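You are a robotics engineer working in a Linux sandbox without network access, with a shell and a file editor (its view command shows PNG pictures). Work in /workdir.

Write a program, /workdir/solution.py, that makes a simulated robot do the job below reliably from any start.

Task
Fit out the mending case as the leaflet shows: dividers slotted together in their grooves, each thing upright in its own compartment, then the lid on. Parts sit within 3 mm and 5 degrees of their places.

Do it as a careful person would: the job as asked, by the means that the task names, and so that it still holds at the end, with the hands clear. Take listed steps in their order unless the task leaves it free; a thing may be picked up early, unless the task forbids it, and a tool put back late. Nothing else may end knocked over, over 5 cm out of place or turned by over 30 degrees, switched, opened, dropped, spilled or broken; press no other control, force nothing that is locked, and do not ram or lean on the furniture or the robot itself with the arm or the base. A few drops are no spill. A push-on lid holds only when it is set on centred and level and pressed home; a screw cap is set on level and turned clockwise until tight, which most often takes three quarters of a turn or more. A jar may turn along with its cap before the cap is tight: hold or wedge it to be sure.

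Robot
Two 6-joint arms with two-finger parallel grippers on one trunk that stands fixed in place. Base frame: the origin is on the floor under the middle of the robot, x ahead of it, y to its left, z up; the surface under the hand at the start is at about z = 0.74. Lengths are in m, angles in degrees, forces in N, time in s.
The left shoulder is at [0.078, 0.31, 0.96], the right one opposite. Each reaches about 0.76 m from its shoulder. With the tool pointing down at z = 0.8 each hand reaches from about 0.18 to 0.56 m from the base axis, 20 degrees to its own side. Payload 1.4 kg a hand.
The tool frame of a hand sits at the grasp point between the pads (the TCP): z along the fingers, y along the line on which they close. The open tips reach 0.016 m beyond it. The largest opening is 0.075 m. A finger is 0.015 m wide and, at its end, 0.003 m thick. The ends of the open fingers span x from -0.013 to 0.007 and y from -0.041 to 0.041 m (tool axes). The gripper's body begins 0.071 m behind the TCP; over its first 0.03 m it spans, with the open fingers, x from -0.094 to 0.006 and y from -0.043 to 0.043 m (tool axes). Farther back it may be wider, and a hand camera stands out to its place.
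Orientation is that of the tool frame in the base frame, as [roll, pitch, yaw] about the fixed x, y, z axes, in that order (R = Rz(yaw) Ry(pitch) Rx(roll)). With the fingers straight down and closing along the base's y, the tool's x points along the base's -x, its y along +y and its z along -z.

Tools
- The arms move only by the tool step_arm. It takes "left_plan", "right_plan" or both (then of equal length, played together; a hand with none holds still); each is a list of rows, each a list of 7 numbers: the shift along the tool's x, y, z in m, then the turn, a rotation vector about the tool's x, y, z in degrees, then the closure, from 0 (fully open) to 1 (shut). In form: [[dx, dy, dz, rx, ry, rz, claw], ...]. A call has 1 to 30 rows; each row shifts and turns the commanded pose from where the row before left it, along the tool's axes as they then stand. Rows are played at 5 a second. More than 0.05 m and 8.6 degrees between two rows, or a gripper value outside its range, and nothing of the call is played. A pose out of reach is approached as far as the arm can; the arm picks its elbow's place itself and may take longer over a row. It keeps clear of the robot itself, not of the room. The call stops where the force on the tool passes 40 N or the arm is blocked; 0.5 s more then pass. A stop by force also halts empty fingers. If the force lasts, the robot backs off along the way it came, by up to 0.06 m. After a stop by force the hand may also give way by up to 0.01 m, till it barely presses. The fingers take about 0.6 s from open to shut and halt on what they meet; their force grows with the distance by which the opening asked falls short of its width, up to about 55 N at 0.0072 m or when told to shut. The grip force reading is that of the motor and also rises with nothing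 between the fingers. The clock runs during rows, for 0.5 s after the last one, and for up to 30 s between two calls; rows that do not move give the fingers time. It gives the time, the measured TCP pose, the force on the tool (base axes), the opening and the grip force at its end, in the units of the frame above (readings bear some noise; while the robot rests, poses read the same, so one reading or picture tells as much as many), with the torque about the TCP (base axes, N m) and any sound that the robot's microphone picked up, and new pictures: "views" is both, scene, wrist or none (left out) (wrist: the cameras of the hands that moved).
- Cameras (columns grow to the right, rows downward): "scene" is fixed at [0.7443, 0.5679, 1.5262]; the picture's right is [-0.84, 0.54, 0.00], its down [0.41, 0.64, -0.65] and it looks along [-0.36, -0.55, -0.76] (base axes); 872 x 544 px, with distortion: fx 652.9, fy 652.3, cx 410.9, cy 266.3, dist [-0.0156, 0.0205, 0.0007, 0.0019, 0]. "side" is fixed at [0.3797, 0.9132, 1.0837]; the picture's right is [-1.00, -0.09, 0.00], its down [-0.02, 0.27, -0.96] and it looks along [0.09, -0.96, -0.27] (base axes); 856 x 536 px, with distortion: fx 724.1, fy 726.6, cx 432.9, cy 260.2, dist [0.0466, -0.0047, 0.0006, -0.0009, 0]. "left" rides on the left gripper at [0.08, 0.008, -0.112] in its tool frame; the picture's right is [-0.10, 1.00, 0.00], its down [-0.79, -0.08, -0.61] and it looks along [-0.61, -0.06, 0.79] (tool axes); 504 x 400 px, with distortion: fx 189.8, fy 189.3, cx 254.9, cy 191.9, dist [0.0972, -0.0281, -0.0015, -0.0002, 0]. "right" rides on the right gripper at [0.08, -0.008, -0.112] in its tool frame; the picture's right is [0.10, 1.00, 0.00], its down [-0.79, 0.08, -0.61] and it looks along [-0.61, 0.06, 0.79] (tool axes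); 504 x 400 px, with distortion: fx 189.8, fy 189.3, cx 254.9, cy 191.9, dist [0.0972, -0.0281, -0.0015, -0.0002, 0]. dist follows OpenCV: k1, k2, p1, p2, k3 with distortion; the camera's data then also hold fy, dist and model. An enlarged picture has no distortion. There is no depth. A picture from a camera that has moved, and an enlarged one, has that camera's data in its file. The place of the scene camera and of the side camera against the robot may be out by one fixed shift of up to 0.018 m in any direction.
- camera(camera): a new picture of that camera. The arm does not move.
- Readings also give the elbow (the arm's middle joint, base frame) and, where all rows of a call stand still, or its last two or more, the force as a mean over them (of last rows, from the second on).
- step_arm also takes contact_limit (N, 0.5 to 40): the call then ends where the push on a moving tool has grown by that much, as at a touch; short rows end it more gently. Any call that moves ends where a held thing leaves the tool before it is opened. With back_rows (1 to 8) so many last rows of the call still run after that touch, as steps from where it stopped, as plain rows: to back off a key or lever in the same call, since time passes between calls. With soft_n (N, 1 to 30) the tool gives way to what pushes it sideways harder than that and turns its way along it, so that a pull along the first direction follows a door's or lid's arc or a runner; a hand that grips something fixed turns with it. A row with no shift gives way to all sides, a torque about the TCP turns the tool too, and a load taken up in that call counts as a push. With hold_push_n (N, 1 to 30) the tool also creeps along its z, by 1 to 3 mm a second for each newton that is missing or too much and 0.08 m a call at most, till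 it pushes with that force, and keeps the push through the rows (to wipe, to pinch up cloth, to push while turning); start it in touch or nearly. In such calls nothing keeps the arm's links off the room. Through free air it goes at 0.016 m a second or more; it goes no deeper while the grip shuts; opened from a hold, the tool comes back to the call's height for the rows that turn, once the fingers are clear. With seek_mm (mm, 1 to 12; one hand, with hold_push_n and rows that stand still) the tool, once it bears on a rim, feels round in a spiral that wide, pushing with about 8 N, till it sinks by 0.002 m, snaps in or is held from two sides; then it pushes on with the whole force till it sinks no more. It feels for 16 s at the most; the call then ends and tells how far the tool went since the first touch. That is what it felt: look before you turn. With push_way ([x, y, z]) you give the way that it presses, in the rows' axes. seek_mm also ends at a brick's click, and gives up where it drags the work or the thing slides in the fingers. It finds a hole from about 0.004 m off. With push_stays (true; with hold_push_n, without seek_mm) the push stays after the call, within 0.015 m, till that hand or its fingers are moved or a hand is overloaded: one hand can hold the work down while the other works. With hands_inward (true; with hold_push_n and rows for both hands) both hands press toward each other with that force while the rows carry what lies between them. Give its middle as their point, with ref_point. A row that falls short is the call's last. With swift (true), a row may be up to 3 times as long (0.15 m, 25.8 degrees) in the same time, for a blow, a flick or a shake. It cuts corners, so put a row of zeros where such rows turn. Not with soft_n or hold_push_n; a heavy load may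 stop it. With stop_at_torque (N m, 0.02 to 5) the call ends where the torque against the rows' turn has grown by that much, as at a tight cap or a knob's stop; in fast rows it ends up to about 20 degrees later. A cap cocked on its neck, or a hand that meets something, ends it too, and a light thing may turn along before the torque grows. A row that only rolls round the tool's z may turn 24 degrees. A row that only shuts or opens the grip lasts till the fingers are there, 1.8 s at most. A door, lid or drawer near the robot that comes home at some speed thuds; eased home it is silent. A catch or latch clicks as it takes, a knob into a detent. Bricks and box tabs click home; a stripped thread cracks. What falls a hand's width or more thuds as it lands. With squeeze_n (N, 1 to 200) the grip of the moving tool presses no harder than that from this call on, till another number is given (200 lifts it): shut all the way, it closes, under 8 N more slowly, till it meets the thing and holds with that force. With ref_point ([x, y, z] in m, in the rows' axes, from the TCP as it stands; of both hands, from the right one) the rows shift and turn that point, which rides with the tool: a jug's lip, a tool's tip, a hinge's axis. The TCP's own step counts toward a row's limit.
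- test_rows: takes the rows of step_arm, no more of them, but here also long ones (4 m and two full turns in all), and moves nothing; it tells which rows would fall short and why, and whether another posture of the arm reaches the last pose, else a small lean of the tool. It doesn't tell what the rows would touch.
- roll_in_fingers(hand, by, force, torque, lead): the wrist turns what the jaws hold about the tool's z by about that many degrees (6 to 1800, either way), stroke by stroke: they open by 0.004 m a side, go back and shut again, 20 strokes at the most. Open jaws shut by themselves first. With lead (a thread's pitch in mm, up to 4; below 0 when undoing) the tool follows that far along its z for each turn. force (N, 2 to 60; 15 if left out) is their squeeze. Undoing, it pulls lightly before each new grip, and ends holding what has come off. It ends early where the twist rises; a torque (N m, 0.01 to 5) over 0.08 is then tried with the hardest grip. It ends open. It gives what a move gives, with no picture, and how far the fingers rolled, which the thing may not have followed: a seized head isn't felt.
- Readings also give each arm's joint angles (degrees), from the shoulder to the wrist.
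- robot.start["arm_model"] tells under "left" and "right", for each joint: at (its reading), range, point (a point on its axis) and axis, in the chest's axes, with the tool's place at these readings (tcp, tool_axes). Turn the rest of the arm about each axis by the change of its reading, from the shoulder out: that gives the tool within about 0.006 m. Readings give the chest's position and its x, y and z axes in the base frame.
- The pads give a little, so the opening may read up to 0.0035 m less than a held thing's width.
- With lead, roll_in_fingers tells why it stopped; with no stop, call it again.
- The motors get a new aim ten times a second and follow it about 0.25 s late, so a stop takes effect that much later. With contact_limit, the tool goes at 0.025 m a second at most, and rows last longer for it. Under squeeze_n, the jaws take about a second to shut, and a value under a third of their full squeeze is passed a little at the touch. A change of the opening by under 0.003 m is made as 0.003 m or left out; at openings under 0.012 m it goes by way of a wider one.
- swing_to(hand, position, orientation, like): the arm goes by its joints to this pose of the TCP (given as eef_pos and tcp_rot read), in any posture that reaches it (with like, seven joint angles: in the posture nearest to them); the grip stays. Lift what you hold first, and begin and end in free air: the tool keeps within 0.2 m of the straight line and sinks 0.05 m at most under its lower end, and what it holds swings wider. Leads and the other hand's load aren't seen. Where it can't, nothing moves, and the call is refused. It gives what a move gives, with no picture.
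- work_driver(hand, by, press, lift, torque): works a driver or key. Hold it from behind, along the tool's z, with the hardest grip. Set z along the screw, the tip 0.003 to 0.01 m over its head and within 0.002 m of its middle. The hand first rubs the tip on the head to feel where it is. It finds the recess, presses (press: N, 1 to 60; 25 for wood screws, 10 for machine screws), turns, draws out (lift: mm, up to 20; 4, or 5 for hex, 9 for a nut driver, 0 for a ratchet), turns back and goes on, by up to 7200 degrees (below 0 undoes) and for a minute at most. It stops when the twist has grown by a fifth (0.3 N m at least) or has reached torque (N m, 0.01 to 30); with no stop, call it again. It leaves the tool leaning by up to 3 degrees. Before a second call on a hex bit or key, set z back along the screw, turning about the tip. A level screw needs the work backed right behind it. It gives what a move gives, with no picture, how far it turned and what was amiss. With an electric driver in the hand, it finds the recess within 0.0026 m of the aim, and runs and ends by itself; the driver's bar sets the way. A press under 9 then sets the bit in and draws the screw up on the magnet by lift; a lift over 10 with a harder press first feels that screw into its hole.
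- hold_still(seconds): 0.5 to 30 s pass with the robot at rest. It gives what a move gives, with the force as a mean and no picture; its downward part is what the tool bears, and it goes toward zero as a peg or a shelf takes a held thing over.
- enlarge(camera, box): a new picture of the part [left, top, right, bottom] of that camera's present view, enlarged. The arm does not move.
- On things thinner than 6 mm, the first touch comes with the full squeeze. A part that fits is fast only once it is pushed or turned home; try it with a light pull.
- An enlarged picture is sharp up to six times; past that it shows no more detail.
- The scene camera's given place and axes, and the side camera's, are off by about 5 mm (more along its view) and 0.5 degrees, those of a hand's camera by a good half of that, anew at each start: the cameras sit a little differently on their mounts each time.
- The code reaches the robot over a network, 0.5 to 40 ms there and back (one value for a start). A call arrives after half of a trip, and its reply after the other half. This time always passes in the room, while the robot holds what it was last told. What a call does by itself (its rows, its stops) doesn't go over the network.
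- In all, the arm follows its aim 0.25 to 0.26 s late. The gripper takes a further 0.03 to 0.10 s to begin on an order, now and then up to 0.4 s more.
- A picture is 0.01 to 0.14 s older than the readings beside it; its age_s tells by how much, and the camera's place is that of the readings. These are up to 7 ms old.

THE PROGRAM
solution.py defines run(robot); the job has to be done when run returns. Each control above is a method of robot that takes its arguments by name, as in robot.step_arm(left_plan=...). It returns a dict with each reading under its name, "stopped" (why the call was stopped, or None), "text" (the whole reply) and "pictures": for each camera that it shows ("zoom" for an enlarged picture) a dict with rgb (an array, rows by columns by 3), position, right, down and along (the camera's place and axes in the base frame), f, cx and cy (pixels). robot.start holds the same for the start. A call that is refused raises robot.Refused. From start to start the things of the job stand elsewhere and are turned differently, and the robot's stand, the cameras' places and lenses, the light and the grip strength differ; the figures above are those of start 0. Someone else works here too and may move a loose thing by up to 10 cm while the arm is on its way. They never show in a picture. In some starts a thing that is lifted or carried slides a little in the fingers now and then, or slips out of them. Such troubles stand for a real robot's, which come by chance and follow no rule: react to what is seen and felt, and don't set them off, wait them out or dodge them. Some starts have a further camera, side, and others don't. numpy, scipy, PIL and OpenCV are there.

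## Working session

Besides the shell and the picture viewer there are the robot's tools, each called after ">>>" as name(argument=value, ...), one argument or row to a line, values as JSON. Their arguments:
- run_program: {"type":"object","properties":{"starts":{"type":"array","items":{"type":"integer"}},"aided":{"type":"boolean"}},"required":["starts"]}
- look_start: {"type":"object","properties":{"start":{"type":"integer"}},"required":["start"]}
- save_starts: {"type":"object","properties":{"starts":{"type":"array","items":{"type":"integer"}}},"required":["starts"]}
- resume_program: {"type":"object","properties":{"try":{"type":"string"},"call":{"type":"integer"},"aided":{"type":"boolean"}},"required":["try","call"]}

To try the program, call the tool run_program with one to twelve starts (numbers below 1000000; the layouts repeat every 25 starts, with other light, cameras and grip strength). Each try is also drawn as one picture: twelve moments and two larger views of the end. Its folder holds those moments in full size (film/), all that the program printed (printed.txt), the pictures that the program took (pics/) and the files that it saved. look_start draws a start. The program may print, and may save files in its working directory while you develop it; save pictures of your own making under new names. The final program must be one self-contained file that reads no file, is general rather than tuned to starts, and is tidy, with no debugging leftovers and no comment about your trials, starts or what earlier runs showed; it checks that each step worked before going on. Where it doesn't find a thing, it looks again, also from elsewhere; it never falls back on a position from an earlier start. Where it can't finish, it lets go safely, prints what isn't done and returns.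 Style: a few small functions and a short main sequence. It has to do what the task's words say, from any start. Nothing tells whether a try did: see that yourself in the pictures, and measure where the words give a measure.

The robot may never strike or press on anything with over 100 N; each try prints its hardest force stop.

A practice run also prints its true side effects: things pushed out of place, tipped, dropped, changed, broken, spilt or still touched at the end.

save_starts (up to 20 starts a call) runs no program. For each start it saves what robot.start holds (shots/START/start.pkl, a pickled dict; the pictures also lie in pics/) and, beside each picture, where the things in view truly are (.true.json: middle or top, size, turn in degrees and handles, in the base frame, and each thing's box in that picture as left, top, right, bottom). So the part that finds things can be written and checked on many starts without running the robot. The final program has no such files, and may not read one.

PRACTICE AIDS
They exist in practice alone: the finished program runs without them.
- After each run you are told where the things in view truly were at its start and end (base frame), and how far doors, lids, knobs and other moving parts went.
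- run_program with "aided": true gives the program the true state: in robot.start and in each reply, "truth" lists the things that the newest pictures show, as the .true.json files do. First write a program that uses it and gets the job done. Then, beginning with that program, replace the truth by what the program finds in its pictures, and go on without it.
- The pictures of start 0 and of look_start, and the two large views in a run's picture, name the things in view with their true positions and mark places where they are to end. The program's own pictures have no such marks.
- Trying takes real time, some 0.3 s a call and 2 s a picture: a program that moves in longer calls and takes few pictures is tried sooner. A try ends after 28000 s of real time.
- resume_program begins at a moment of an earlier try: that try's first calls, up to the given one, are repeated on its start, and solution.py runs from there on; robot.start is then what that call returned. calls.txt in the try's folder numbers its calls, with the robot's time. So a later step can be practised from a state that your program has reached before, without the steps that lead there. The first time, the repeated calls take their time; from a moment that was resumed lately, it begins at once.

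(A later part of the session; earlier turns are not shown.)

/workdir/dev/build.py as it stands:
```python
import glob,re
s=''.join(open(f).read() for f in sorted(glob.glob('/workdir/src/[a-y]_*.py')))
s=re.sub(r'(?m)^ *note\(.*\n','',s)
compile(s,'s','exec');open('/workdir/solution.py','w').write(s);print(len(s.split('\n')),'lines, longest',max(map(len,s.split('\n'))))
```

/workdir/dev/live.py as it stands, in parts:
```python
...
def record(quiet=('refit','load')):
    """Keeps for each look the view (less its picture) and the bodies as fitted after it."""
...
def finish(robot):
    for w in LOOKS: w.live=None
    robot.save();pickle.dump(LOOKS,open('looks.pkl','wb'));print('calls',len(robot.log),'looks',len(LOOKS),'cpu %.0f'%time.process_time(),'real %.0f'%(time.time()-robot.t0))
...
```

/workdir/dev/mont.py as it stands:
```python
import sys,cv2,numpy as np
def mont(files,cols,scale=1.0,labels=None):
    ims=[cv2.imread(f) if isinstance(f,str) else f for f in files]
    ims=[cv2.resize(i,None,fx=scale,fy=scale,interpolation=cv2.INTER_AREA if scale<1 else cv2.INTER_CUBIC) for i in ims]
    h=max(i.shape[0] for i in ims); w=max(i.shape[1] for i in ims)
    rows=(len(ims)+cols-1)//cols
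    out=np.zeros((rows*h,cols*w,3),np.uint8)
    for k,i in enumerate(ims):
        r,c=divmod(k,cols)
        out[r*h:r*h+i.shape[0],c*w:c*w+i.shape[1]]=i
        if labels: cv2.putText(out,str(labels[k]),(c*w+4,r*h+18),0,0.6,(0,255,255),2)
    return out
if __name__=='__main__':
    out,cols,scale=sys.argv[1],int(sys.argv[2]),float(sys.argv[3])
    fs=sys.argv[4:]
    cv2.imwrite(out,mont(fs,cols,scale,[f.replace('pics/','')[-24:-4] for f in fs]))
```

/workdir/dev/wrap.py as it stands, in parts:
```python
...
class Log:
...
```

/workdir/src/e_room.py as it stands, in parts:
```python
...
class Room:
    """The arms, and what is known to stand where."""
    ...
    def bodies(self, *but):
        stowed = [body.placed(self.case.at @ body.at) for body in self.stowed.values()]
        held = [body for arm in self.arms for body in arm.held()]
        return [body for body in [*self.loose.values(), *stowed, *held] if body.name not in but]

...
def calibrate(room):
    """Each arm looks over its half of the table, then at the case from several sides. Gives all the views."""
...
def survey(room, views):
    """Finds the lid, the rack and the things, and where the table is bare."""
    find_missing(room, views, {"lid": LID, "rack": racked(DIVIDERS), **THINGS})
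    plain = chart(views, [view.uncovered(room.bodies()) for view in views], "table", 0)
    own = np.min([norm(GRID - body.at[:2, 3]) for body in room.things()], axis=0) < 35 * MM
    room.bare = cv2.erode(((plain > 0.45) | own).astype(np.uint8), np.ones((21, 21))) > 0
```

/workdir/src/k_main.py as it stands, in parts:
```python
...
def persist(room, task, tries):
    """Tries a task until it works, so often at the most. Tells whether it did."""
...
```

>>> run_program(
  starts=[321,346,317,324],
  aided=true,
)

```text
start 321: the program ran to its end; ended at 1158 s after 572 calls; force stops 0; side effects: none; picture: runs/041_start321/film.png
truly, at the start (base frame, m): mending case middle [0.565, 0.09, 0.754], turned -8.0 degrees; long divider middle [0.581, -0.1, 0.757], turned -170.0 degrees; long divider middle [0.593, -0.169, 0.757], turned -170.0 degrees; short divider middle [0.575, -0.066, 0.757], turned -170.0 degrees; short divider middle [0.587, -0.135, 0.757], turned -170.0 degrees; short divider middle [0.6, -0.203, 0.757], turned -170.0 degrees; grey darning wool middle [0.394, 0.349, 0.761], turned -174.0 degrees; brown darning wool middle [0.387, 0.015, 0.761], turned -148.0 degrees; blue darning wool middle [0.387, -0.245, 0.761], turned -11.0 degrees; black darning wool middle [0.323, -0.079, 0.761], turned -108.0 degrees; red button tube middle [0.326, 0.356, 0.762], turned 166.0 degrees; white button tube middle [0.341, 0.307, 0.762], turned 74.0 degrees; green button tube middle [0.379, 0.077, 0.762], turned -20.0 degrees; purple needle case middle [0.451, -0.184, 0.763], turned 44.0 degrees; orange pin pot middle [0.396, 0.145, 0.758], turned 120.0 degrees; yellow beeswax block middle [0.314, 0.17, 0.757], turned -93.0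 degrees
truly, at the end (base frame, m): mending case middle [0.488, 0.055, 0.754], turned -7.0 degrees; long divider middle [0.49, 0.077, 0.757], turned 173.0 degrees; long divider middle [0.485, 0.033, 0.757], turned 173.0 degrees; short divider middle [0.488, 0.055, 0.757], turned -97.0 degrees; short divider middle [0.44, 0.061, 0.757], turned -97.0 degrees; short divider middle [0.536, 0.049, 0.757], turned -97.0 degrees; grey darning wool middle [0.422, 0.107, 0.767], turned 152.0 degrees; brown darning wool middle [0.469, 0.103, 0.767], turned -115.0 degrees; blue darning wool middle [0.516, 0.097, 0.767], turned 20.0 degrees; black darning wool middle [0.564, 0.091, 0.767], turned -76.0 degrees; red button tube middle [0.416, 0.063, 0.768], turned 97.0 degrees; white button tube middle [0.463, 0.059, 0.768], turned 55.0 degrees; green button tube middle [0.511, 0.053, 0.768], turned 3.0 degrees; purple needle case middle [0.559, 0.047, 0.769], turned 75.0 degrees; orange pin pot middle [0.411, 0.021, 0.764], turned 81.0 degrees; yellow beeswax block middle [0.459, 0.015, 0.763], turned -117.0 degrees
stayed 0.36
TROUBLE draw_case look 19
checkpoint t2 call 49 cpu 28 real 151
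Setback: the brown wool is not where it was.
calls 573 looks 178 cpu 157 real 973

start 346: the program ran to its end; ended at 1123 s after 575 calls; force stops 0; side effects: none; picture: runs/041_start346/film.png
truly, at the start (base frame, m): mending case middle [0.565, 0.09, 0.754], turned -8.0 degrees; long divider middle [0.581, -0.1, 0.757], turned -170.0 degrees; long divider middle [0.593, -0.169, 0.757], turned -170.0 degrees; short divider middle [0.575, -0.066, 0.757], turned -170.0 degrees; short divider middle [0.587, -0.135, 0.757], turned -170.0 degrees; short divider middle [0.6, -0.204, 0.757], turned -170.0 degrees; grey darning wool middle [0.395, 0.349, 0.761], turned -174.0 degrees; brown darning wool middle [0.387, 0.015, 0.761], turned -148.0 degrees; blue darning wool middle [0.386, -0.246, 0.761], turned -11.0 degrees; black darning wool middle [0.323, -0.079, 0.761], turned -108.0 degrees; red button tube middle [0.326, 0.356, 0.762], turned 166.0 degrees; white button tube middle [0.341, 0.307, 0.762], turned 74.0 degrees; green button tube middle [0.379, 0.077, 0.762], turned -20.0 degrees; purple needle case middle [0.451, -0.184, 0.763], turned 44.0 degrees; orange pin pot middle [0.396, 0.145, 0.758], turned 120.0 degrees; yellow beeswax block middle [0.314, 0.17, 0.757], turned -93.0 degrees
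truly, at the end (base frame, m): mending case middle [0.488, 0.057, 0.754], turned -7.0 degrees; long divider middle [0.49, 0.079, 0.757], turned 173.0 degrees; long divider middle [0.485, 0.035, 0.757], turned 173.0 degrees; short divider middle [0.488, 0.057, 0.757], turned -97.0 degrees; short divider middle [0.44, 0.062, 0.757], turned -97.0 degrees; short divider middle [0.535, 0.051, 0.757], turned -97.0 degrees; grey darning wool middle [0.422, 0.107, 0.767], turned 150.0 degrees; brown darning wool middle [0.469, 0.103, 0.767], turned -96.0 degrees; blue darning wool middle [0.518, 0.098, 0.767], turned 21.0 degrees; black darning wool middle [0.564, 0.092, 0.767], turned -74.0 degrees; red button tube middle [0.416, 0.065, 0.768], turned 98.0 degrees; white button tube middle [0.465, 0.06, 0.768], turned 67.0 degrees; green button tube middle [0.512, 0.052, 0.768], turned -12.0 degrees; purple needle case middle [0.558, 0.046, 0.769], turned 51.0 degrees; orange pin pot middle [0.411, 0.021, 0.764], turned 82.0 degrees; yellow beeswax block middle [0.46, 0.016, 0.763], turned -117.0 degrees
stayed 1.74
calls 576 looks 181 cpu 154 real 950

start 317: the program ran to its end; ended at 1038 s after 549 calls; force stops 0; side effects: none; picture: runs/041_start317/film.png
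truly, at the start (base frame, m): mending case middle [0.528, 0.029, 0.754], turned -89.0 degrees; long divider middle [0.535, -0.159, 0.757], turned 170.0 degrees; long divider middle [0.522, -0.228, 0.757], turned 170.0 degrees; short divider middle [0.541, -0.124, 0.757], turned 170.0 degrees; short divider middle [0.529, -0.193, 0.757], turned 170.0 degrees; short divider middle [0.516, -0.262, 0.757], turned 170.0 degrees; grey darning wool middle [0.354, 0.356, 0.761], turned 57.0 degrees; brown darning wool middle [0.408, 0.264, 0.761], turned 71.0 degrees; blue darning wool middle [0.401, -0.094, 0.761], turned -103.0 degrees; black darning wool middle [0.313, -0.02, 0.761], turned 165.0 degrees; red button tube middle [0.317, -0.247, 0.762], turned -111.0 degrees; white button tube middle [0.395, 0.183, 0.762], turned -165.0 degrees; green button tube middle [0.694, -0.293, 0.762], turned -28.0 degrees; purple needle case middle [0.366, -0.166, 0.763], turned 94.0 degrees; orange pin pot middle [0.399, 0.097, 0.758], turned 114.0 degrees; yellow beeswax block middle [0.304, 0.171, 0.757], turned 174.0 degrees
truly, at the end (base frame, m): mending case middle [0.525, 0.029, 0.754], turned -89.0 degrees; long divider middle [0.547, 0.029, 0.757], turned -89.0 degrees; long divider middle [0.503, 0.028, 0.757], turned -89.0 degrees; short divider middle [0.525, 0.029, 0.757], turned -179.0 degrees; short divider middle [0.524, 0.077, 0.757], turned -179.0 degrees; short divider middle [0.526, -0.019, 0.757], turned -179.0 degrees; grey darning wool middle [0.568, 0.1, 0.767], turned 12.0 degrees; brown darning wool middle [0.568, 0.053, 0.767], turned 38.0 degrees; blue darning wool middle [0.571, 0.005, 0.767], turned -91.0 degrees; black darning wool middle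 [0.57, -0.043, 0.767], turned 131.0 degrees; red button tube middle [0.523, 0.101, 0.768], turned -82.0 degrees; white button tube middle [0.524, 0.054, 0.768], turned -150.0 degrees; green button tube middle [0.525, 0.004, 0.768], turned 17.0 degrees; purple needle case middle [0.525, -0.044, 0.769], turned 87.0 degrees; orange pin pot middle [0.479, 0.1, 0.764], turned 131.0 degrees; yellow beeswax block middle [0.481, 0.052, 0.763], turned 139.0 degrees
stayed 0.67
calls 550 looks 181 cpu 146 real 914

start 324: the program ran to its end; ended at 1187 s after 613 calls; force stops 0; side effects: none; picture: runs/041_start324/film.png
truly, at the start (base frame, m): mending case middle [0.595, 0.125, 0.754], turned -90.0 degrees; long divider middle [0.578, -0.094, 0.757], turned -178.0 degrees; long divider middle [0.58, -0.164, 0.757], turned -178.0 degrees; short divider middle [0.577, -0.059, 0.757], turned -178.0 degrees; short divider middle [0.579, -0.129, 0.757], turned -178.0 degrees; short divider middle [0.581, -0.199, 0.757], turned -178.0 degrees; grey darning wool middle [0.415, 0.045, 0.761], turned -33.0 degrees; brown darning wool middle [0.392, 0.233, 0.761], turned -11.0 degrees; blue darning wool middle [0.377, -0.182, 0.761], turned -145.0 degrees; black darning wool middle [0.49, -0.275, 0.761], turned -10.0 degrees; red button tube middle [0.477, 0.039, 0.762], turned 15.0 degrees; white button tube middle [0.371, 0.137, 0.762], turned -85.0 degrees; green button tube middle [0.449, 0.11, 0.762], turned 128.0 degrees; purple needle case middle [0.416, -0.008, 0.763], turned 4.0 degrees; orange pin pot middle [0.451, 0.262, 0.758], turned 145.0 degrees; yellow beeswax block middle [0.358, 0.445, 0.757], turned 172.0 degrees
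truly, at the end (base frame, m): mending case middle [0.446, 0.073, 0.754], turned -89.0 degrees; long divider middle [0.468, 0.073, 0.757], turned -89.0 degrees; long divider middle [0.424, 0.073, 0.757], turned -89.0 degrees; short divider middle [0.446, 0.073, 0.757], turned -179.0 degrees; short divider middle [0.446, 0.121, 0.757], turned -179.0 degrees; short divider middle [0.447, 0.025, 0.757], turned -179.0 degrees; grey darning wool middle [0.49, 0.145, 0.767], turned -37.0 degrees; brown darning wool middle [0.491, 0.098, 0.767], turned -13.0 degrees; blue darning wool middle [0.489, 0.051, 0.767], turned -114.0 degrees; black darning wool middle [0.491, 0.001, 0.767], turned 21.0 degrees; red button tube middle [0.445, 0.145, 0.768], turned 24.0 degrees; white button tube middle [0.447, 0.097, 0.768], turned -74.0 degrees; green button tube middle [0.446, 0.048, 0.768], turned 144.0 degrees; purple needle case middle [0.445, 0.001, 0.769], turned -9.0 degrees; orange pin pot middle [0.401, 0.144, 0.764], turned 125.0 degrees; pink chalk shaker middle [0.402, 0.049, 0.766], turned 47.0 degrees
stayed 2.96
calls 614 looks 196 cpu 152 real 996
```

```bash
cd /workdir && cat > solution.py <<'EOF'
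import sys
sys.path.insert(0,'/workdir/dev')
from live import *
import lib
def run(robot):
    robot=Log(robot);record(('refit','load','side','seek'))
    old=lib.has_stayed;n=[0]
    def hs(room,*a):
        n[0]+=1;r=old(room,*a);print('offsets',room.left.offsets/DEG,room.right.offsets/DEG)
        if n[0]==1: room.right.offsets=room.right.offsets+np.array([3,2,-2,5,5,5])*DEG;return False
        return r
    lib.has_stayed=hs
    room=Room(robot)
    def task(room): lib.survey(room,lib.calibrate(room))
    print(lib.persist(room,task,3))
    for b in room.bodies(): print(b.name,b.at[:2,3].round(3))
    finish(robot)
EOF
```

```text
(no output)
```

>>> run_program(
  starts=[321],
  aided=true,
)

```text
start 321: the program ran to its end; ended at 186 s after 86 calls; force stops 0; side effects: none; picture: runs/042_start321/film.png
truly, at the start (base frame, m): mending case middle [0.565, 0.09, 0.754], turned -8.0 degrees; long divider middle [0.581, -0.1, 0.757], turned -170.0 degrees; long divider middle [0.593, -0.169, 0.757], turned -170.0 degrees; short divider middle [0.575, -0.066, 0.757], turned -170.0 degrees; short divider middle [0.587, -0.135, 0.757], turned -170.0 degrees; short divider middle [0.6, -0.203, 0.757], turned -170.0 degrees; grey darning wool middle [0.394, 0.349, 0.761], turned -174.0 degrees; brown darning wool middle [0.387, 0.015, 0.761], turned -148.0 degrees; blue darning wool middle [0.387, -0.245, 0.761], turned -11.0 degrees; black darning wool middle [0.323, -0.079, 0.761], turned -108.0 degrees; red button tube middle [0.326, 0.356, 0.762], turned 166.0 degrees; white button tube middle [0.341, 0.307, 0.762], turned 74.0 degrees; green button tube middle [0.379, 0.077, 0.762], turned -20.0 degrees; purple needle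 case middle [0.451, -0.184, 0.763], turned 44.0 degrees; orange pin pot middle [0.396, 0.145, 0.758], turned 120.0 degrees; yellow beeswax block middle [0.314, 0.17, 0.757], turned -93.0 degrees
truly, at the end (base frame, m): mending case middle [0.565, 0.09, 0.754], turned -8.0 degrees; long divider middle [0.581, -0.1, 0.757], turned -170.0 degrees; long divider middle [0.593, -0.169, 0.757], turned -170.0 degrees; short divider middle [0.575, -0.066, 0.757], turned -170.0 degrees; short divider middle [0.587, -0.135, 0.757], turned -170.0 degrees; short divider middle [0.6, -0.203, 0.757], turned -170.0 degrees; grey darning wool middle [0.394, 0.349, 0.761], turned -174.0 degrees; brown darning wool middle [0.387, 0.015, 0.761], turned -148.0 degrees; blue darning wool middle [0.387, -0.245, 0.761], turned -11.0 degrees; black darning wool middle [0.323, -0.079, 0.761], turned -108.0 degrees; red button tube middle [0.326, 0.356, 0.762], turned 166.0 degrees; white button tube middle [0.341, 0.307, 0.762], turned 74.0 degrees; green button tube middle [0.379, 0.077, 0.762], turned -20.0 degrees; purple needle case middle [0.451, -0.184, 0.763], turned 44.0 degrees; orange pin pot middle [0.396, 0.145, 0.758], turned 120.0 degrees; yellow beeswax block middle [0.314, 0.17, 0.757], turned -93.0 degrees
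stayed 0.40
offsets [-1.16 -0.24 -0.25 -1.5   1.24  1.  ] [-0.97  0.47 -0.2   2.82  1.71 -4.95]
Setback: the case has been moved.
stayed 0.64
offsets [-1.03 -0.23 -0.24 -1.52  1.26  0.91] [-0.91  0.34 -0.04  2.57  1.73 -5.1 ]
True
case [0.57 0.08]
lid [0.56 0.29]
rack [ 0.58 -0.15]
grey wool [0.4  0.34]
brown wool [0.39 0.  ]
blue wool [ 0.38 -0.26]
black wool [ 0.32 -0.09]
red button tube [0.33 0.35]
white button tube [0.35 0.3 ]
green button tube [0.38 0.07]
needle case [ 0.45 -0.2 ]
pin pot [0.4  0.14]
wax [0.32 0.16]
chalk [ 0.38 -0.14]
stand [0.36 0.24]
thimble [0.34 0.  ]
calls 87 looks 38 cpu 26 real 125
```

```bash
cd /workdir && python3 dev/build.py && cp solution.py dev/built_043.py && python3 -m pyflakes solution.py 2>&1 | head; grep -n "note\|truth\|open(" solution.py | head
```

```text
1699 lines, longest 120
python3.13: No module named pyflakes
```

>>> run_program(
  starts=[412,413,414,415,416,417,418,419,420,421,422,423],
)

```text
start 412: the program ran to its end; ended at 1059 s after 572 calls; force stops 0; side effects: none; picture: runs/043_start412/film.png
truly, at the start (base frame, m): mending case middle [0.56, 0.131, 0.754], turned -92.0 degrees; long divider middle [0.564, -0.104, 0.757], turned -177.0 degrees; long divider middle [0.568, -0.174, 0.757], turned -177.0 degrees; short divider middle [0.562, -0.069, 0.757], turned -177.0 degrees; short divider middle [0.566, -0.139, 0.757], turned -177.0 degrees; short divider middle [0.57, -0.209, 0.757], turned -177.0 degrees; grey darning wool middle [0.407, 0.282, 0.761], turned 107.0 degrees; brown darning wool middle [0.306, 0.313, 0.761], turned 11.0 degrees; blue darning wool middle [0.353, 0.08, 0.761], turned 163.0 degrees; black darning wool middle [0.292, 0.112, 0.761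], turned -159.0 degrees; red button tube middle [0.442, 0.004, 0.762], turned -103.0 degrees; white button tube middle [0.342, 0.245, 0.762], turned 119.0 degrees; green button tube middle [0.433, 0.089, 0.762], turned 15.0 degrees; purple needle case middle [0.393, -0.035, 0.763], turned -27.0 degrees; orange pin pot middle [0.322, -0.011, 0.758], turned 70.0 degrees; yellow beeswax block middle [0.344, 0.446, 0.757], turned -81.0 degrees
truly, at the end (base frame, m): mending case middle [0.496, 0.079, 0.754], turned -81.0 degrees; long divider middle [0.518, 0.083, 0.757], turned -81.0 degrees; long divider middle [0.474, 0.076, 0.757], turned -81.0 degrees; short divider middle [0.496, 0.08, 0.757], turned -171.0 degrees; short divider middle [0.489, 0.127, 0.757], turned -172.0 degrees; short divider middle [0.503, 0.032, 0.757], turned -171.0 degrees; grey darning wool middle [0.528, 0.156, 0.767], turned 93.0 degrees; brown darning wool middle [0.537, 0.11, 0.767], turned -74.0 degrees; blue darning wool middle [0.543, 0.062, 0.767], turned 162.0 degrees; black darning wool middle [0.551, 0.016, 0.767], turned -126.0 degrees; red button tube middle [0.484, 0.15, 0.768], turned -70.0 degrees; white button tube middle [0.492, 0.104, 0.768], turned 141.0 degrees; green button tube middle [0.499, 0.055, 0.768], turned 27.0 degrees; purple needle case middle [0.507, 0.009, 0.769], turned -48.0 degrees; orange pin pot middle [0.442, 0.145, 0.764], turned 110.0 degrees; yellow beeswax block middle [0.448, 0.097, 0.763], turned -146.0 degrees

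start 413: the program ran to its end; ended at 972 s after 505 calls; force stops 0; side effects: none; picture: runs/043_start413/film.png
truly, at the start (base frame, m): mending case middle [0.565, 0.018, 0.754], turned -84.0 degrees; long divider middle [0.505, -0.174, 0.757], turned 166.0 degrees; long divider middle [0.488, -0.242, 0.757], turned 166.0 degrees; short divider middle [0.513, -0.14, 0.757], turned 166.0 degrees; short divider middle [0.497, -0.208, 0.757], turned 166.0 degrees; short divider middle [0.48, -0.276, 0.757], turned 166.0 degrees; grey darning wool middle [0.392, -0.027, 0.761], turned 49.0 degrees; brown darning wool middle [0.321, 0.101, 0.761], turned -21.0 degrees; blue darning wool middle [0.342, -0.103, 0.761], turned 112.0 degrees; black darning wool middle [0.354, -0.276, 0.761], turned -14.0 degrees; red button tube middle [0.399, 0.176, 0.762], turned 121.0 degrees; white button tube middle [0.338, 0.344, 0.762], turned 11.0 degrees; green button tube middle [0.408, -0.334, 0.762], turned 34.0 degrees; purple needle case middle [0.425, 0.062, 0.763], turned 80.0 degrees; orange pin pot middle [0.37, 0.062, 0.758], turned 87.0 degrees; yellow beeswax block middle [0.36, 0.285, 0.757], turned 62.0 degrees
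truly, at the end (base frame, m): mending case middle [0.504, 0.036, 0.754], turned -83.0 degrees; long divider middle [0.526, 0.038, 0.757], turned -83.0 degrees; long divider middle [0.482, 0.033, 0.757], turned -83.0 degrees; short divider middle [0.505, 0.036, 0.757], turned -173.0 degrees; short divider middle [0.499, 0.083, 0.757], turned -173.0 degrees; short divider middle [0.51, -0.012, 0.757], turned -173.0 degrees; grey darning wool middle [0.54, 0.112, 0.767], turned 72.0 degrees; brown darning wool middle [0.545, 0.065, 0.767], turned -9.0 degrees; blue darning wool middle [0.552, 0.018, 0.767], turned 126.0 degrees; black darning wool middle [0.556, -0.031, 0.767], turned 23.0 degrees; red button tube middle [0.496, 0.107, 0.768], turned 116.0 degrees; white button tube middle [0.502, 0.06, 0.768], turned -17.0 degrees; green button tube middle [0.506, 0.012, 0.768], turned 87.0 degrees; purple needle case middle [0.513, -0.037, 0.769], turned 65.0 degrees; orange pin pot middle [0.452, 0.102, 0.764], turned 110.0 degrees; yellow beeswax block middle [0.458, 0.054, 0.763], turned 19.0 degrees

start 414: the program ran to its end; ended at 1186 s after 649 calls; force stops 0; side effects: none; picture: runs/043_start414/film.png
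truly, at the start (base frame, m): mending case middle [0.609, 0.179, 0.754], turned -100.0 degrees; long divider middle [0.644, -0.018, 0.757], turned -166.0 degrees; long divider middle [0.661, -0.086, 0.757], turned -166.0 degrees; short divider middle [0.635, 0.016, 0.757], turned -166.0 degrees; short divider middle [0.652, -0.052, 0.757], turned -166.0 degrees; short divider middle [0.67, -0.12, 0.757], turned -166.0 degrees; grey darning wool middle [0.43, 0.084, 0.761], turned -95.0 degrees; brown darning wool middle [0.369, 0.419, 0.761], turned -112.0 degrees; blue darning wool middle [0.382, 0.28, 0.761], turned 7.0 degrees; black darning wool middle [0.388, 0.137, 0.761], turned -30.0 degrees; red button tube middle [0.413, -0.023, 0.762], turned -127.0 degrees; white button tube middle [0.444, 0.157, 0.762], turned 84.0 degrees; green button tube middle [0.405, -0.13, 0.762], turned 21.0 degrees; purple needle case middle [0.374, 0.034, 0.763], turned -110.0 degrees; orange pin pot middle [0.464, 0.401, 0.758], turned 150.0 degrees; yellow beeswax block middle [0.444, 0.244, 0.757], turned 108.0 degrees
truly, at the end (base frame, m): mending case middle [0.441, 0.122, 0.754], turned -80.0 degrees; long divider middle [0.463, 0.126, 0.757], turned -80.0 degrees; long divider middle [0.42, 0.118, 0.757], turned -80.0 degrees; short divider middle [0.441, 0.122, 0.757], turned -170.0 degrees; short divider middle [0.433, 0.169, 0.757], turned -170.0 degrees; short divider middle [0.449, 0.075, 0.757], turned -170.0 degrees; grey darning wool middle [0.472, 0.202, 0.767], turned -79.0 degrees; brown darning wool middle [0.479, 0.154, 0.767], turned -164.0 degrees; blue darning wool middle [0.489, 0.106, 0.767], turned -26.0 degrees; black darning wool middle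 [0.496, 0.06, 0.767], turned -41.0 degrees; red button tube middle [0.428, 0.194, 0.768], turned -87.0 degrees; white button tube middle [0.437, 0.146, 0.768], turned 105.0 degrees; green button tube middle [0.444, 0.098, 0.768], turned 42.0 degrees; purple needle case middle [0.453, 0.051, 0.769], turned -127.0 degrees; orange pin pot middle [0.384, 0.187, 0.764], turned 127.0 degrees; yellow beeswax block middle [0.393, 0.138, 0.763], turned 78.0 degrees

start 415: the program ran to its end; ended at 1052 s after 557 calls; force stops 0; side effects: none; picture: runs/043_start415/film.png
truly, at the start (base frame, m): mending case middle [0.602, 0.024, 0.754], turned -96.0 degrees; long divider middle [0.592, -0.179, 0.757], turned 176.0 degrees; long divider middle [0.587, -0.249, 0.757], turned 176.0 degrees; short divider middle [0.594, -0.144, 0.757], turned 176.0 degrees; short divider middle [0.589, -0.214, 0.757], turned 176.0 degrees; short divider middle [0.584, -0.284, 0.757], turned 176.0 degrees; grey darning wool middle [0.473, -0.118, 0.761], turned 147.0 degrees; brown darning wool middle [0.407, 0.152, 0.761], turned -152.0 degrees; blue darning wool middle [0.471, 0.018, 0.761], turned 118.0 degrees; black darning wool middle [0.385, -0.287, 0.761], turned 134.0 degrees; red button tube middle [0.412, 0.361, 0.762], turned -45.0 degrees; white button tube middle [0.445, 0.232, 0.762], turned 146.0 degrees; green button tube middle [0.522, -0.391, 0.762], turned 84.0 degrees; purple needle case middle [0.37, -0.122, 0.763], turned 96.0 degrees; orange pin pot middle [0.362, -0.038, 0.758], turned -161.0 degrees; yellow beeswax block middle [0.539, 0.383, 0.757], turned 31.0 degrees
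truly, at the end (base frame, m): mending case middle [0.511, 0.026, 0.754], turned -94.0 degrees; long divider middle [0.533, 0.024, 0.757], turned -94.0 degrees; long divider middle [0.49, 0.028, 0.757], turned -94.0 degrees; short divider middle [0.512, 0.026, 0.757], turned 176.0 degrees; short divider middle [0.515, 0.074, 0.757], turned 176.0 degrees; short divider middle [0.508, -0.022, 0.757], turned 176.0 degrees; grey darning wool middle [0.561, 0.096, 0.767], turned 146.0 degrees; brown darning wool middle [0.558, 0.047, 0.767], turned -155.0 degrees; blue darning wool middle [0.553, -0.002, 0.767], turned 96.0 degrees; black darning wool middle [0.549, -0.049, 0.767], turned 157.0 degrees; red button tube middle [0.516, 0.097, 0.768], turned -79.0 degrees; white button tube middle [0.512, 0.05, 0.768], turned 138.0 degrees; green button tube middle [0.509, 0.001, 0.768], turned 130.0 degrees; purple needle case middle [0.506, -0.046, 0.769], turned 82.0 degrees; orange pin pot middle [0.473, 0.101, 0.764], turned -139.0 degrees; yellow beeswax block middle [0.47, 0.053, 0.763], turned 39.0 degrees

start 416: the program ran to its end; ended at 1032 s after 563 calls; force stops 0; side effects: none; picture: runs/043_start416/film.png
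truly, at the start (base frame, m): mending case middle [0.514, 0.182, 0.754], turned -86.0 degrees; long divider middle [0.519, -0.005, 0.757], turned -178.0 degrees; long divider middle [0.522, -0.075, 0.757], turned -178.0 degrees; short divider middle [0.518, 0.03, 0.757], turned -178.0 degrees; short divider middle [0.521, -0.04, 0.757], turned -178.0 degrees; short divider middle [0.524, -0.11, 0.757], turned -178.0 degrees; grey darning wool middle [0.308, 0.308, 0.761], turned -95.0 degrees; brown darning wool middle [0.272, 0.182, 0.761], turned -100.0 degrees; blue darning wool middle [0.383, -0.025, 0.761], turned -2.0 degrees; black darning wool middle [0.265, -0.16, 0.761], turned -130.0 degrees; red button tube middle [0.338, 0.167, 0.762], turned -100.0 degrees; white button tube middle [0.252, 0.049, 0.762], turned 55.0 degrees; green button tube middle [0.279, -0.052, 0.762], turned 167.0 degrees; purple needle case middle [0.261, 0.112, 0.763], turned 8.0 degrees; orange pin pot middle [0.39, 0.18, 0.758], turned -115.0 degrees; yellow beeswax block middle [0.325, 0.504, 0.757], turned -94.0 degrees
truly, at the end (base frame, m): mending case middle [0.412, 0.149, 0.754], turned -78.0 degrees; long divider middle [0.434, 0.153, 0.757], turned -78.0 degrees; long divider middle [0.391, 0.144, 0.757], turned -78.0 degrees; short divider middle [0.412, 0.149, 0.757], turned -168.0 degrees; short divider middle [0.402, 0.196, 0.757], turned -168.0 degrees; short divider middle [0.422, 0.102, 0.757], turned -168.0 degrees; grey darning wool middle [0.439, 0.228, 0.767], turned -147.0 degrees; brown darning wool middle [0.451, 0.182, 0.767], turned -62.0 degrees; blue darning wool middle [0.461, 0.135, 0.767], turned 22.0 degrees; black darning wool middle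 [0.469, 0.088, 0.767], turned -166.0 degrees; red button tube middle [0.397, 0.219, 0.768], turned -75.0 degrees; white button tube middle [0.406, 0.172, 0.768], turned 66.0 degrees; green button tube middle [0.417, 0.124, 0.768], turned 157.0 degrees; purple needle case middle [0.428, 0.078, 0.769], turned -23.0 degrees; orange pin pot middle [0.355, 0.209, 0.764], turned -113.0 degrees; yellow beeswax block middle [0.365, 0.163, 0.763], turned -174.0 degrees

start 417: the program ran to its end; ended at 970 s after 526 calls; force stops 0; side effects: none; picture: runs/043_start417/film.png
truly, at the start (base frame, m): mending case middle [0.528, 0.029, 0.754], turned -89.0 degrees; long divider middle [0.535, -0.159, 0.757], turned 170.0 degrees; long divider middle [0.522, -0.228, 0.757], turned 170.0 degrees; short divider middle [0.541, -0.124, 0.757], turned 170.0 degrees; short divider middle [0.529, -0.193, 0.757], turned 170.0 degrees; short divider middle [0.516, -0.262, 0.757], turned 170.0 degrees; grey darning wool middle [0.354, 0.356, 0.761], turned 57.0 degrees; brown darning wool middle [0.408, 0.264, 0.761], turned 71.0 degrees; blue darning wool middle [0.401, -0.094, 0.761], turned -103.0 degrees; black darning wool middle [0.313, -0.02, 0.761], turned 165.0 degrees; red button tube middle [0.317, -0.247, 0.762], turned -111.0 degrees; white button tube middle [0.395, 0.183, 0.762], turned -165.0 degrees; green button tube middle [0.694, -0.293, 0.762], turned -28.0 degrees; purple needle case middle [0.366, -0.166, 0.763], turned 94.0 degrees; orange pin pot middle [0.399, 0.097, 0.758], turned 114.0 degrees; yellow beeswax block middle [0.304, 0.171, 0.757], turned 174.0 degrees
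truly, at the end (base frame, m): mending case middle [0.525, 0.029, 0.754], turned -89.0 degrees; long divider middle [0.548, 0.03, 0.757], turned -88.0 degrees; long divider middle [0.504, 0.029, 0.757], turned -88.0 degrees; short divider middle [0.526, 0.03, 0.757], turned -178.0 degrees; short divider middle [0.524, 0.078, 0.757], turned -178.0 degrees; short divider middle [0.527, -0.018, 0.757], turned -178.0 degrees; grey darning wool middle [0.568, 0.103, 0.767], turned 13.0 degrees; brown darning wool middle [0.568, 0.056, 0.767], turned 40.0 degrees; blue darning wool middle [0.572, 0.006, 0.767], turned -91.0 degrees; black darning wool middle [0.572, -0.043, 0.767], turned 131.0 degrees; red button tube middle [0.522, 0.103, 0.768], turned -82.0 degrees; white button tube middle [0.524, 0.054, 0.768], turned -149.0 degrees; green button tube middle [0.525, 0.006, 0.768], turned 17.0 degrees; purple needle case middle [0.527, -0.044, 0.769], turned 87.0 degrees; orange pin pot middle [0.48, 0.102, 0.764], turned 131.0 degrees; yellow beeswax block middle [0.48, 0.053, 0.763], turned 139.0 degrees

start 418: the program ran to its end; ended at 1060 s after 579 calls; force stops 0; side effects: none; picture: runs/043_start418/film.png
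truly, at the start (base frame, m): mending case middle [0.5, 0.029, 0.754], turned -91.0 degrees; long divider middle [0.543, -0.162, 0.757], turned -176.0 degrees; long divider middle [0.548, -0.232, 0.757], turned -176.0 degrees; short divider middle [0.541, -0.127, 0.757], turned -176.0 degrees; short divider middle [0.546, -0.197, 0.757], turned -176.0 degrees; short divider middle [0.551, -0.267, 0.757], turned -176.0 degrees; grey darning wool middle [0.311, 0.359, 0.761], turned 25.0 degrees; brown darning wool middle [0.276, 0.201, 0.761], turned -161.0 degrees; blue darning wool middle [0.32, -0.257, 0.761], turned 124.0 degrees; black darning wool middle [0.385, 0.142, 0.761], turned 106.0 degrees; red button tube middle [0.256, -0.106, 0.762], turned -55.0 degrees; white button tube middle [0.352, 0.204, 0.762], turned 26.0 degrees; green button tube middle [0.386, -0.225, 0.762], turned 104.0 degrees; purple needle case middle [0.289, 0.076, 0.763], turned -26.0 degrees; orange pin pot middle [0.294, 0.135, 0.758], turned -32.0 degrees; yellow beeswax block middle [0.349, 0.273, 0.757], turned -139.0 degrees
truly, at the end (base frame, m): mending case middle [0.5, 0.03, 0.754], turned -91.0 degrees; long divider middle [0.522, 0.03, 0.757], turned -92.0 degrees; long divider middle [0.478, 0.031, 0.757], turned -91.0 degrees; short divider middle [0.501, 0.03, 0.757], turned 179.0 degrees; short divider middle [0.502, 0.078, 0.757], turned 179.0 degrees; short divider middle [0.499, -0.018, 0.757], turned 179.0 degrees; grey darning wool middle [0.546, 0.101, 0.767], turned -48.0 degrees; brown darning wool middle [0.544, 0.054, 0.767], turned -117.0 degrees; blue darning wool middle [0.544, 0.005, 0.767], turned 111.0 degrees; black darning wool middle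 [0.541, -0.044, 0.767], turned 91.0 degrees; red button tube middle [0.503, 0.102, 0.768], turned -3.0 degrees; white button tube middle [0.501, 0.054, 0.768], turned 27.0 degrees; green button tube middle [0.5, 0.006, 0.768], turned 115.0 degrees; purple needle case middle [0.499, -0.042, 0.769], turned -67.0 degrees; orange pin pot middle [0.458, 0.104, 0.764], turned 1.0 degrees; yellow beeswax block middle [0.457, 0.056, 0.763], turned -129.0 degrees

start 419: the program ran to its end; ended at 1046 s after 560 calls; force stops 0; side effects: none; picture: runs/043_start419/film.png
truly, at the start (base frame, m): mending case middle [0.651, 0.034, 0.754], turned -87.0 degrees; long divider middle [0.693, -0.173, 0.757], turned -169.0 degrees; long divider middle [0.706, -0.241, 0.757], turned -169.0 degrees; short divider middle [0.686, -0.138, 0.757], turned -169.0 degrees; short divider middle [0.699, -0.207, 0.757], turned -169.0 degrees; short divider middle [0.712, -0.276, 0.757], turned -169.0 degrees; grey darning wool middle [0.464, 0.035, 0.761], turned 152.0 degrees; brown darning wool middle [0.492, 0.294, 0.761], turned -17.0 degrees; blue darning wool middle [0.508, 0.1, 0.761], turned -14.0 degrees; black darning wool middle [0.453, -0.084, 0.761], turned -176.0 degrees; red button tube middle [0.372, 0.013, 0.762], turned -134.0 degrees; white button tube middle [0.458, 0.219, 0.762], turned 19.0 degrees; green button tube middle [0.426, -0.316, 0.762], turned 3.0 degrees; purple needle case middle [0.43, -0.217, 0.763], turned -94.0 degrees; orange pin pot middle [0.405, 0.088, 0.758], turned 158.0 degrees; yellow beeswax block middle [0.47, 0.363, 0.757], turned -42.0 degrees
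truly, at the end (base frame, m): mending case middle [0.515, 0.024, 0.754], turned -95.0 degrees; long divider middle [0.537, 0.022, 0.757], turned -95.0 degrees; long divider middle [0.493, 0.026, 0.757], turned -95.0 degrees; short divider middle [0.515, 0.024, 0.757], turned 175.0 degrees; short divider middle [0.52, 0.072, 0.757], turned 175.0 degrees; short divider middle [0.511, -0.023, 0.757], turned 175.0 degrees; grey darning wool middle [0.566, 0.092, 0.767], turned 163.0 degrees; brown darning wool middle [0.561, 0.044, 0.767], turned -32.0 degrees; blue darning wool middle [0.558, -0.003, 0.767], turned -29.0 degrees; black darning wool middle [0.552, -0.052, 0.767], turned -166.0 degrees; red button tube middle [0.522, 0.097, 0.768], turned -115.0 degrees; white button tube middle [0.518, 0.048, 0.768], turned 13.0 degrees; green button tube middle [0.512, -0.001, 0.768], turned 39.0 degrees; purple needle case middle [0.509, -0.048, 0.769], turned -89.0 degrees; orange pin pot middle [0.479, 0.1, 0.764], turned 164.0 degrees; yellow beeswax block middle [0.474, 0.052, 0.763], turned -58.0 degrees

start 420: the program ran to its end; ended at 952 s after 524 calls; force stops 0; side effects: none; picture: runs/043_start420/film.png
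truly, at the start (base frame, m): mending case middle [0.505, 0.084, 0.754], turned -93.0 degrees; long divider middle [0.495, -0.112, 0.757], turned -180.0 degrees; long divider middle [0.495, -0.182, 0.757], turned -180.0 degrees; short divider middle [0.495, -0.077, 0.757], turned -180.0 degrees; short divider middle [0.495, -0.147, 0.757], turned -180.0 degrees; short divider middle [0.495, -0.217, 0.757], turned -180.0 degrees; grey darning wool middle [0.4, 0.315, 0.761], turned -103.0 degrees; brown darning wool middle [0.38, 0.024, 0.761], turned 44.0 degrees; blue darning wool middle [0.455, -0.278, 0.761], turned -116.0 degrees; black darning wool middle [0.321, -0.218, 0.761], turned 10.0 degrees; red button tube middle [0.387, 0.204, 0.762], turned -162.0 degrees; white button tube middle [0.268, 0.35, 0.762], turned -155.0 degrees; green button tube middle [0.259, -0.111, 0.762], turned -66.0 degrees; purple needle case middle [0.32, -0.058, 0.763], turned -109.0 degrees; orange pin pot middle [0.379, 0.383, 0.758], turned 48.0 degrees; yellow beeswax block middle [0.321, 0.251, 0.757], turned 131.0 degrees
truly, at the end (base frame, m): mending case middle [0.497, 0.074, 0.754], turned -93.0 degrees; long divider middle [0.519, 0.073, 0.757], turned -93.0 degrees; long divider middle [0.475, 0.075, 0.757], turned -93.0 degrees; short divider middle [0.497, 0.074, 0.757], turned 177.0 degrees; short divider middle [0.5, 0.122, 0.757], turned 177.0 degrees; short divider middle [0.495, 0.026, 0.757], turned 177.0 degrees; grey darning wool middle [0.545, 0.143, 0.767], turned -122.0 degrees; brown darning wool middle [0.541, 0.096, 0.767], turned 73.0 degrees; blue darning wool middle [0.539, 0.048, 0.767], turned -83.0 degrees; black darning wool middle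 [0.537, -0.001, 0.767], turned 29.0 degrees; red button tube middle [0.501, 0.146, 0.768], turned -165.0 degrees; white button tube middle [0.499, 0.098, 0.768], turned 133.0 degrees; green button tube middle [0.497, 0.049, 0.768], turned -21.0 degrees; purple needle case middle [0.493, 0.002, 0.769], turned -141.0 degrees; orange pin pot middle [0.457, 0.147, 0.764], turned 14.0 degrees; yellow beeswax block middle [0.455, 0.101, 0.763], turned 152.0 degrees

start 421: the program ran to its end; ended at 1258 s after 650 calls; force stops 0; side effects: none; picture: runs/043_start421/film.png
truly, at the start (base frame, m): mending case middle [0.565, 0.09, 0.754], turned -8.0 degrees; long divider middle [0.581, -0.1, 0.757], turned -170.0 degrees; long divider middle [0.593, -0.169, 0.757], turned -170.0 degrees; short divider middle [0.575, -0.066, 0.757], turned -170.0 degrees; short divider middle [0.587, -0.135, 0.757], turned -170.0 degrees; short divider middle [0.6, -0.203, 0.757], turned -170.0 degrees; grey darning wool middle [0.394, 0.349, 0.761], turned -174.0 degrees; brown darning wool middle [0.387, 0.015, 0.761], turned -148.0 degrees; blue darning wool middle [0.387, -0.245, 0.761], turned -11.0 degrees; black darning wool middle [0.323, -0.079, 0.761], turned -108.0 degrees; red button tube middle [0.326, 0.356, 0.762], turned 166.0 degrees; white button tube middle [0.341, 0.307, 0.762], turned 74.0 degrees; green button tube middle [0.379, 0.077, 0.762], turned -20.0 degrees; purple needle case middle [0.451, -0.184, 0.763], turned 44.0 degrees; orange pin pot middle [0.396, 0.145, 0.758], turned 120.0 degrees; yellow beeswax block middle [0.314, 0.17, 0.757], turned -93.0 degrees
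truly, at the end (base frame, m): mending case middle [0.488, 0.055, 0.754], turned -7.0 degrees; long divider middle [0.491, 0.076, 0.757], turned 173.0 degrees; long divider middle [0.486, 0.032, 0.757], turned 173.0 degrees; short divider middle [0.489, 0.054, 0.757], turned -97.0 degrees; short divider middle [0.441, 0.06, 0.757], turned -97.0 degrees; short divider middle [0.536, 0.049, 0.757], turned -97.0 degrees; grey darning wool middle [0.423, 0.106, 0.767], turned 150.0 degrees; brown darning wool middle [0.47, 0.102, 0.767], turned -101.0 degrees; blue darning wool middle [0.517, 0.094, 0.767], turned -4.0 degrees; black darning wool middle [0.565, 0.09, 0.767], turned -59.0 degrees; red button tube middle [0.417, 0.064, 0.768], turned 72.0 degrees; white button tube middle [0.466, 0.057, 0.768], turned 56.0 degrees; green button tube middle [0.511, 0.052, 0.768], turned 7.0 degrees; purple needle case middle [0.559, 0.046, 0.769], turned 74.0 degrees; orange pin pot middle [0.412, 0.02, 0.764], turned 82.0 degrees; yellow beeswax block middle [0.461, 0.015, 0.763], turned -129.0 degrees
Setback: the black wool is not where it was.

start 422: the program ran to its end; ended at 1122 s after 567 calls; force stops 0; side effects: none; picture: runs/043_start422/film.png
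truly, at the start (base frame, m): mending case middle [0.52, 0.184, 0.754], turned 6.0 degrees; long divider middle [0.57, -0.023, 0.757], turned 180.0 degrees; long divider middle [0.569, -0.093, 0.757], turned 180.0 degrees; short divider middle [0.57, 0.012, 0.757], turned 180.0 degrees; short divider middle [0.57, -0.058, 0.757], turned 180.0 degrees; short divider middle [0.569, -0.128, 0.757], turned 180.0 degrees; grey darning wool middle [0.334, 0.317, 0.761], turned 160.0 degrees; brown darning wool middle [0.406, 0.561, 0.761], turned -22.0 degrees; blue darning wool middle [0.313, -0.03, 0.761], turned 9.0 degrees; black darning wool middle [0.419, -0.152, 0.761], turned 165.0 degrees; red button tube middle [0.431, -0.013, 0.762], turned 121.0 degrees; white button tube middle [0.395, 0.43, 0.762], turned -64.0 degrees; green button tube middle [0.639, -0.214, 0.762], turned -150.0 degrees; purple needle case middle [0.318, 0.072, 0.763], turned 81.0 degrees; orange pin pot middle [0.367, 0.029, 0.758], turned -173.0 degrees; yellow beeswax block middle [0.403, 0.314, 0.757], turned 139.0 degrees
truly, at the end (base frame, m): mending case middle [0.411, 0.152, 0.754], turned 6.0 degrees; long divider middle [0.409, 0.174, 0.757], turned -174.0 degrees; long divider middle [0.414, 0.13, 0.757], turned -174.0 degrees; short divider middle [0.412, 0.152, 0.757], turned -84.0 degrees; short divider middle [0.364, 0.147, 0.757], turned -84.0 degrees; short divider middle [0.459, 0.157, 0.757], turned -84.0 degrees; grey darning wool middle [0.336, 0.188, 0.767], turned 123.0 degrees; brown darning wool middle [0.384, 0.194, 0.767], turned -77.0 degrees; blue darning wool middle [0.43, 0.199, 0.767], turned 46.0 degrees; black darning wool middle [0.478, 0.204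, 0.767], turned -156.0 degrees; red button tube middle [0.34, 0.144, 0.768], turned 153.0 degrees; white button tube middle [0.388, 0.149, 0.768], turned -85.0 degrees; green button tube middle [0.434, 0.156, 0.768], turned -120.0 degrees; purple needle case middle [0.484, 0.16, 0.769], turned 117.0 degrees; orange pin pot middle [0.344, 0.1, 0.764], turned -153.0 degrees; yellow beeswax block middle [0.393, 0.106, 0.763], turned 82.0 degrees
Setback: the lid is not where it was.

start 423: the program ran to its end; ended at 951 s after 501 calls; force stops 0; side effects: none; picture: runs/043_start423/film.png
truly, at the start (base frame, m): mending case middle [0.525, 0.03, 0.754], turned -95.0 degrees; long divider middle [0.518, -0.168, 0.757], turned 174.0 degrees; long divider middle [0.51, -0.237, 0.757], turned 174.0 degrees; short divider middle [0.522, -0.133, 0.757], turned 174.0 degrees; short divider middle [0.514, -0.202, 0.757], turned 174.0 degrees; short divider middle [0.506, -0.272, 0.757], turned 174.0 degrees; grey darning wool middle [0.324, 0.153, 0.761], turned 159.0 degrees; brown darning wool middle [0.282, 0.327, 0.761], turned 129.0 degrees; blue darning wool middle [0.268, 0.102, 0.761], turned 138.0 degrees; black darning wool middle [0.32, -0.258, 0.761], turned 133.0 degrees; red button tube middle [0.263, -0.002, 0.762], turned 172.0 degrees; white button tube middle [0.322, 0.204, 0.762], turned -87.0 degrees; green button tube middle [0.32, -0.331, 0.762], turned 100.0 degrees; purple needle case middle [0.392, 0.099, 0.763], turned 168.0 degrees; orange pin pot middle [0.366, -0.147, 0.758], turned 8.0 degrees; yellow beeswax block middle [0.347, -0.019, 0.757], turned -49.0 degrees
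truly, at the end (base frame, m): mending case middle [0.509, 0.031, 0.754], turned -95.0 degrees; long divider middle [0.531, 0.029, 0.757], turned -95.0 degrees; long divider middle [0.488, 0.033, 0.757], turned -95.0 degrees; short divider middle [0.51, 0.031, 0.757], turned 175.0 degrees; short divider middle [0.514, 0.079, 0.757], turned 175.0 degrees; short divider middle [0.505, -0.016, 0.757], turned 175.0 degrees; grey darning wool middle [0.559, 0.098, 0.767], turned -171.0 degrees; brown darning wool middle [0.555, 0.051, 0.767], turned 49.0 degrees; blue darning wool middle [0.552, 0.004, 0.767], turned 162.0 degrees; black darning wool middle [0.545, -0.045, 0.767], turned 129.0 degrees; red button tube middle [0.517, 0.103, 0.768], turned -145.0 degrees; white button tube middle [0.512, 0.055, 0.768], turned -59.0 degrees; green button tube middle [0.507, 0.008, 0.768], turned 167.0 degrees; purple needle case middle [0.503, -0.041, 0.769], turned 136.0 degrees; orange pin pot middle [0.473, 0.107, 0.764], turned 37.0 degrees; yellow beeswax block middle [0.468, 0.059, 0.763], turned -52.0 degrees
```

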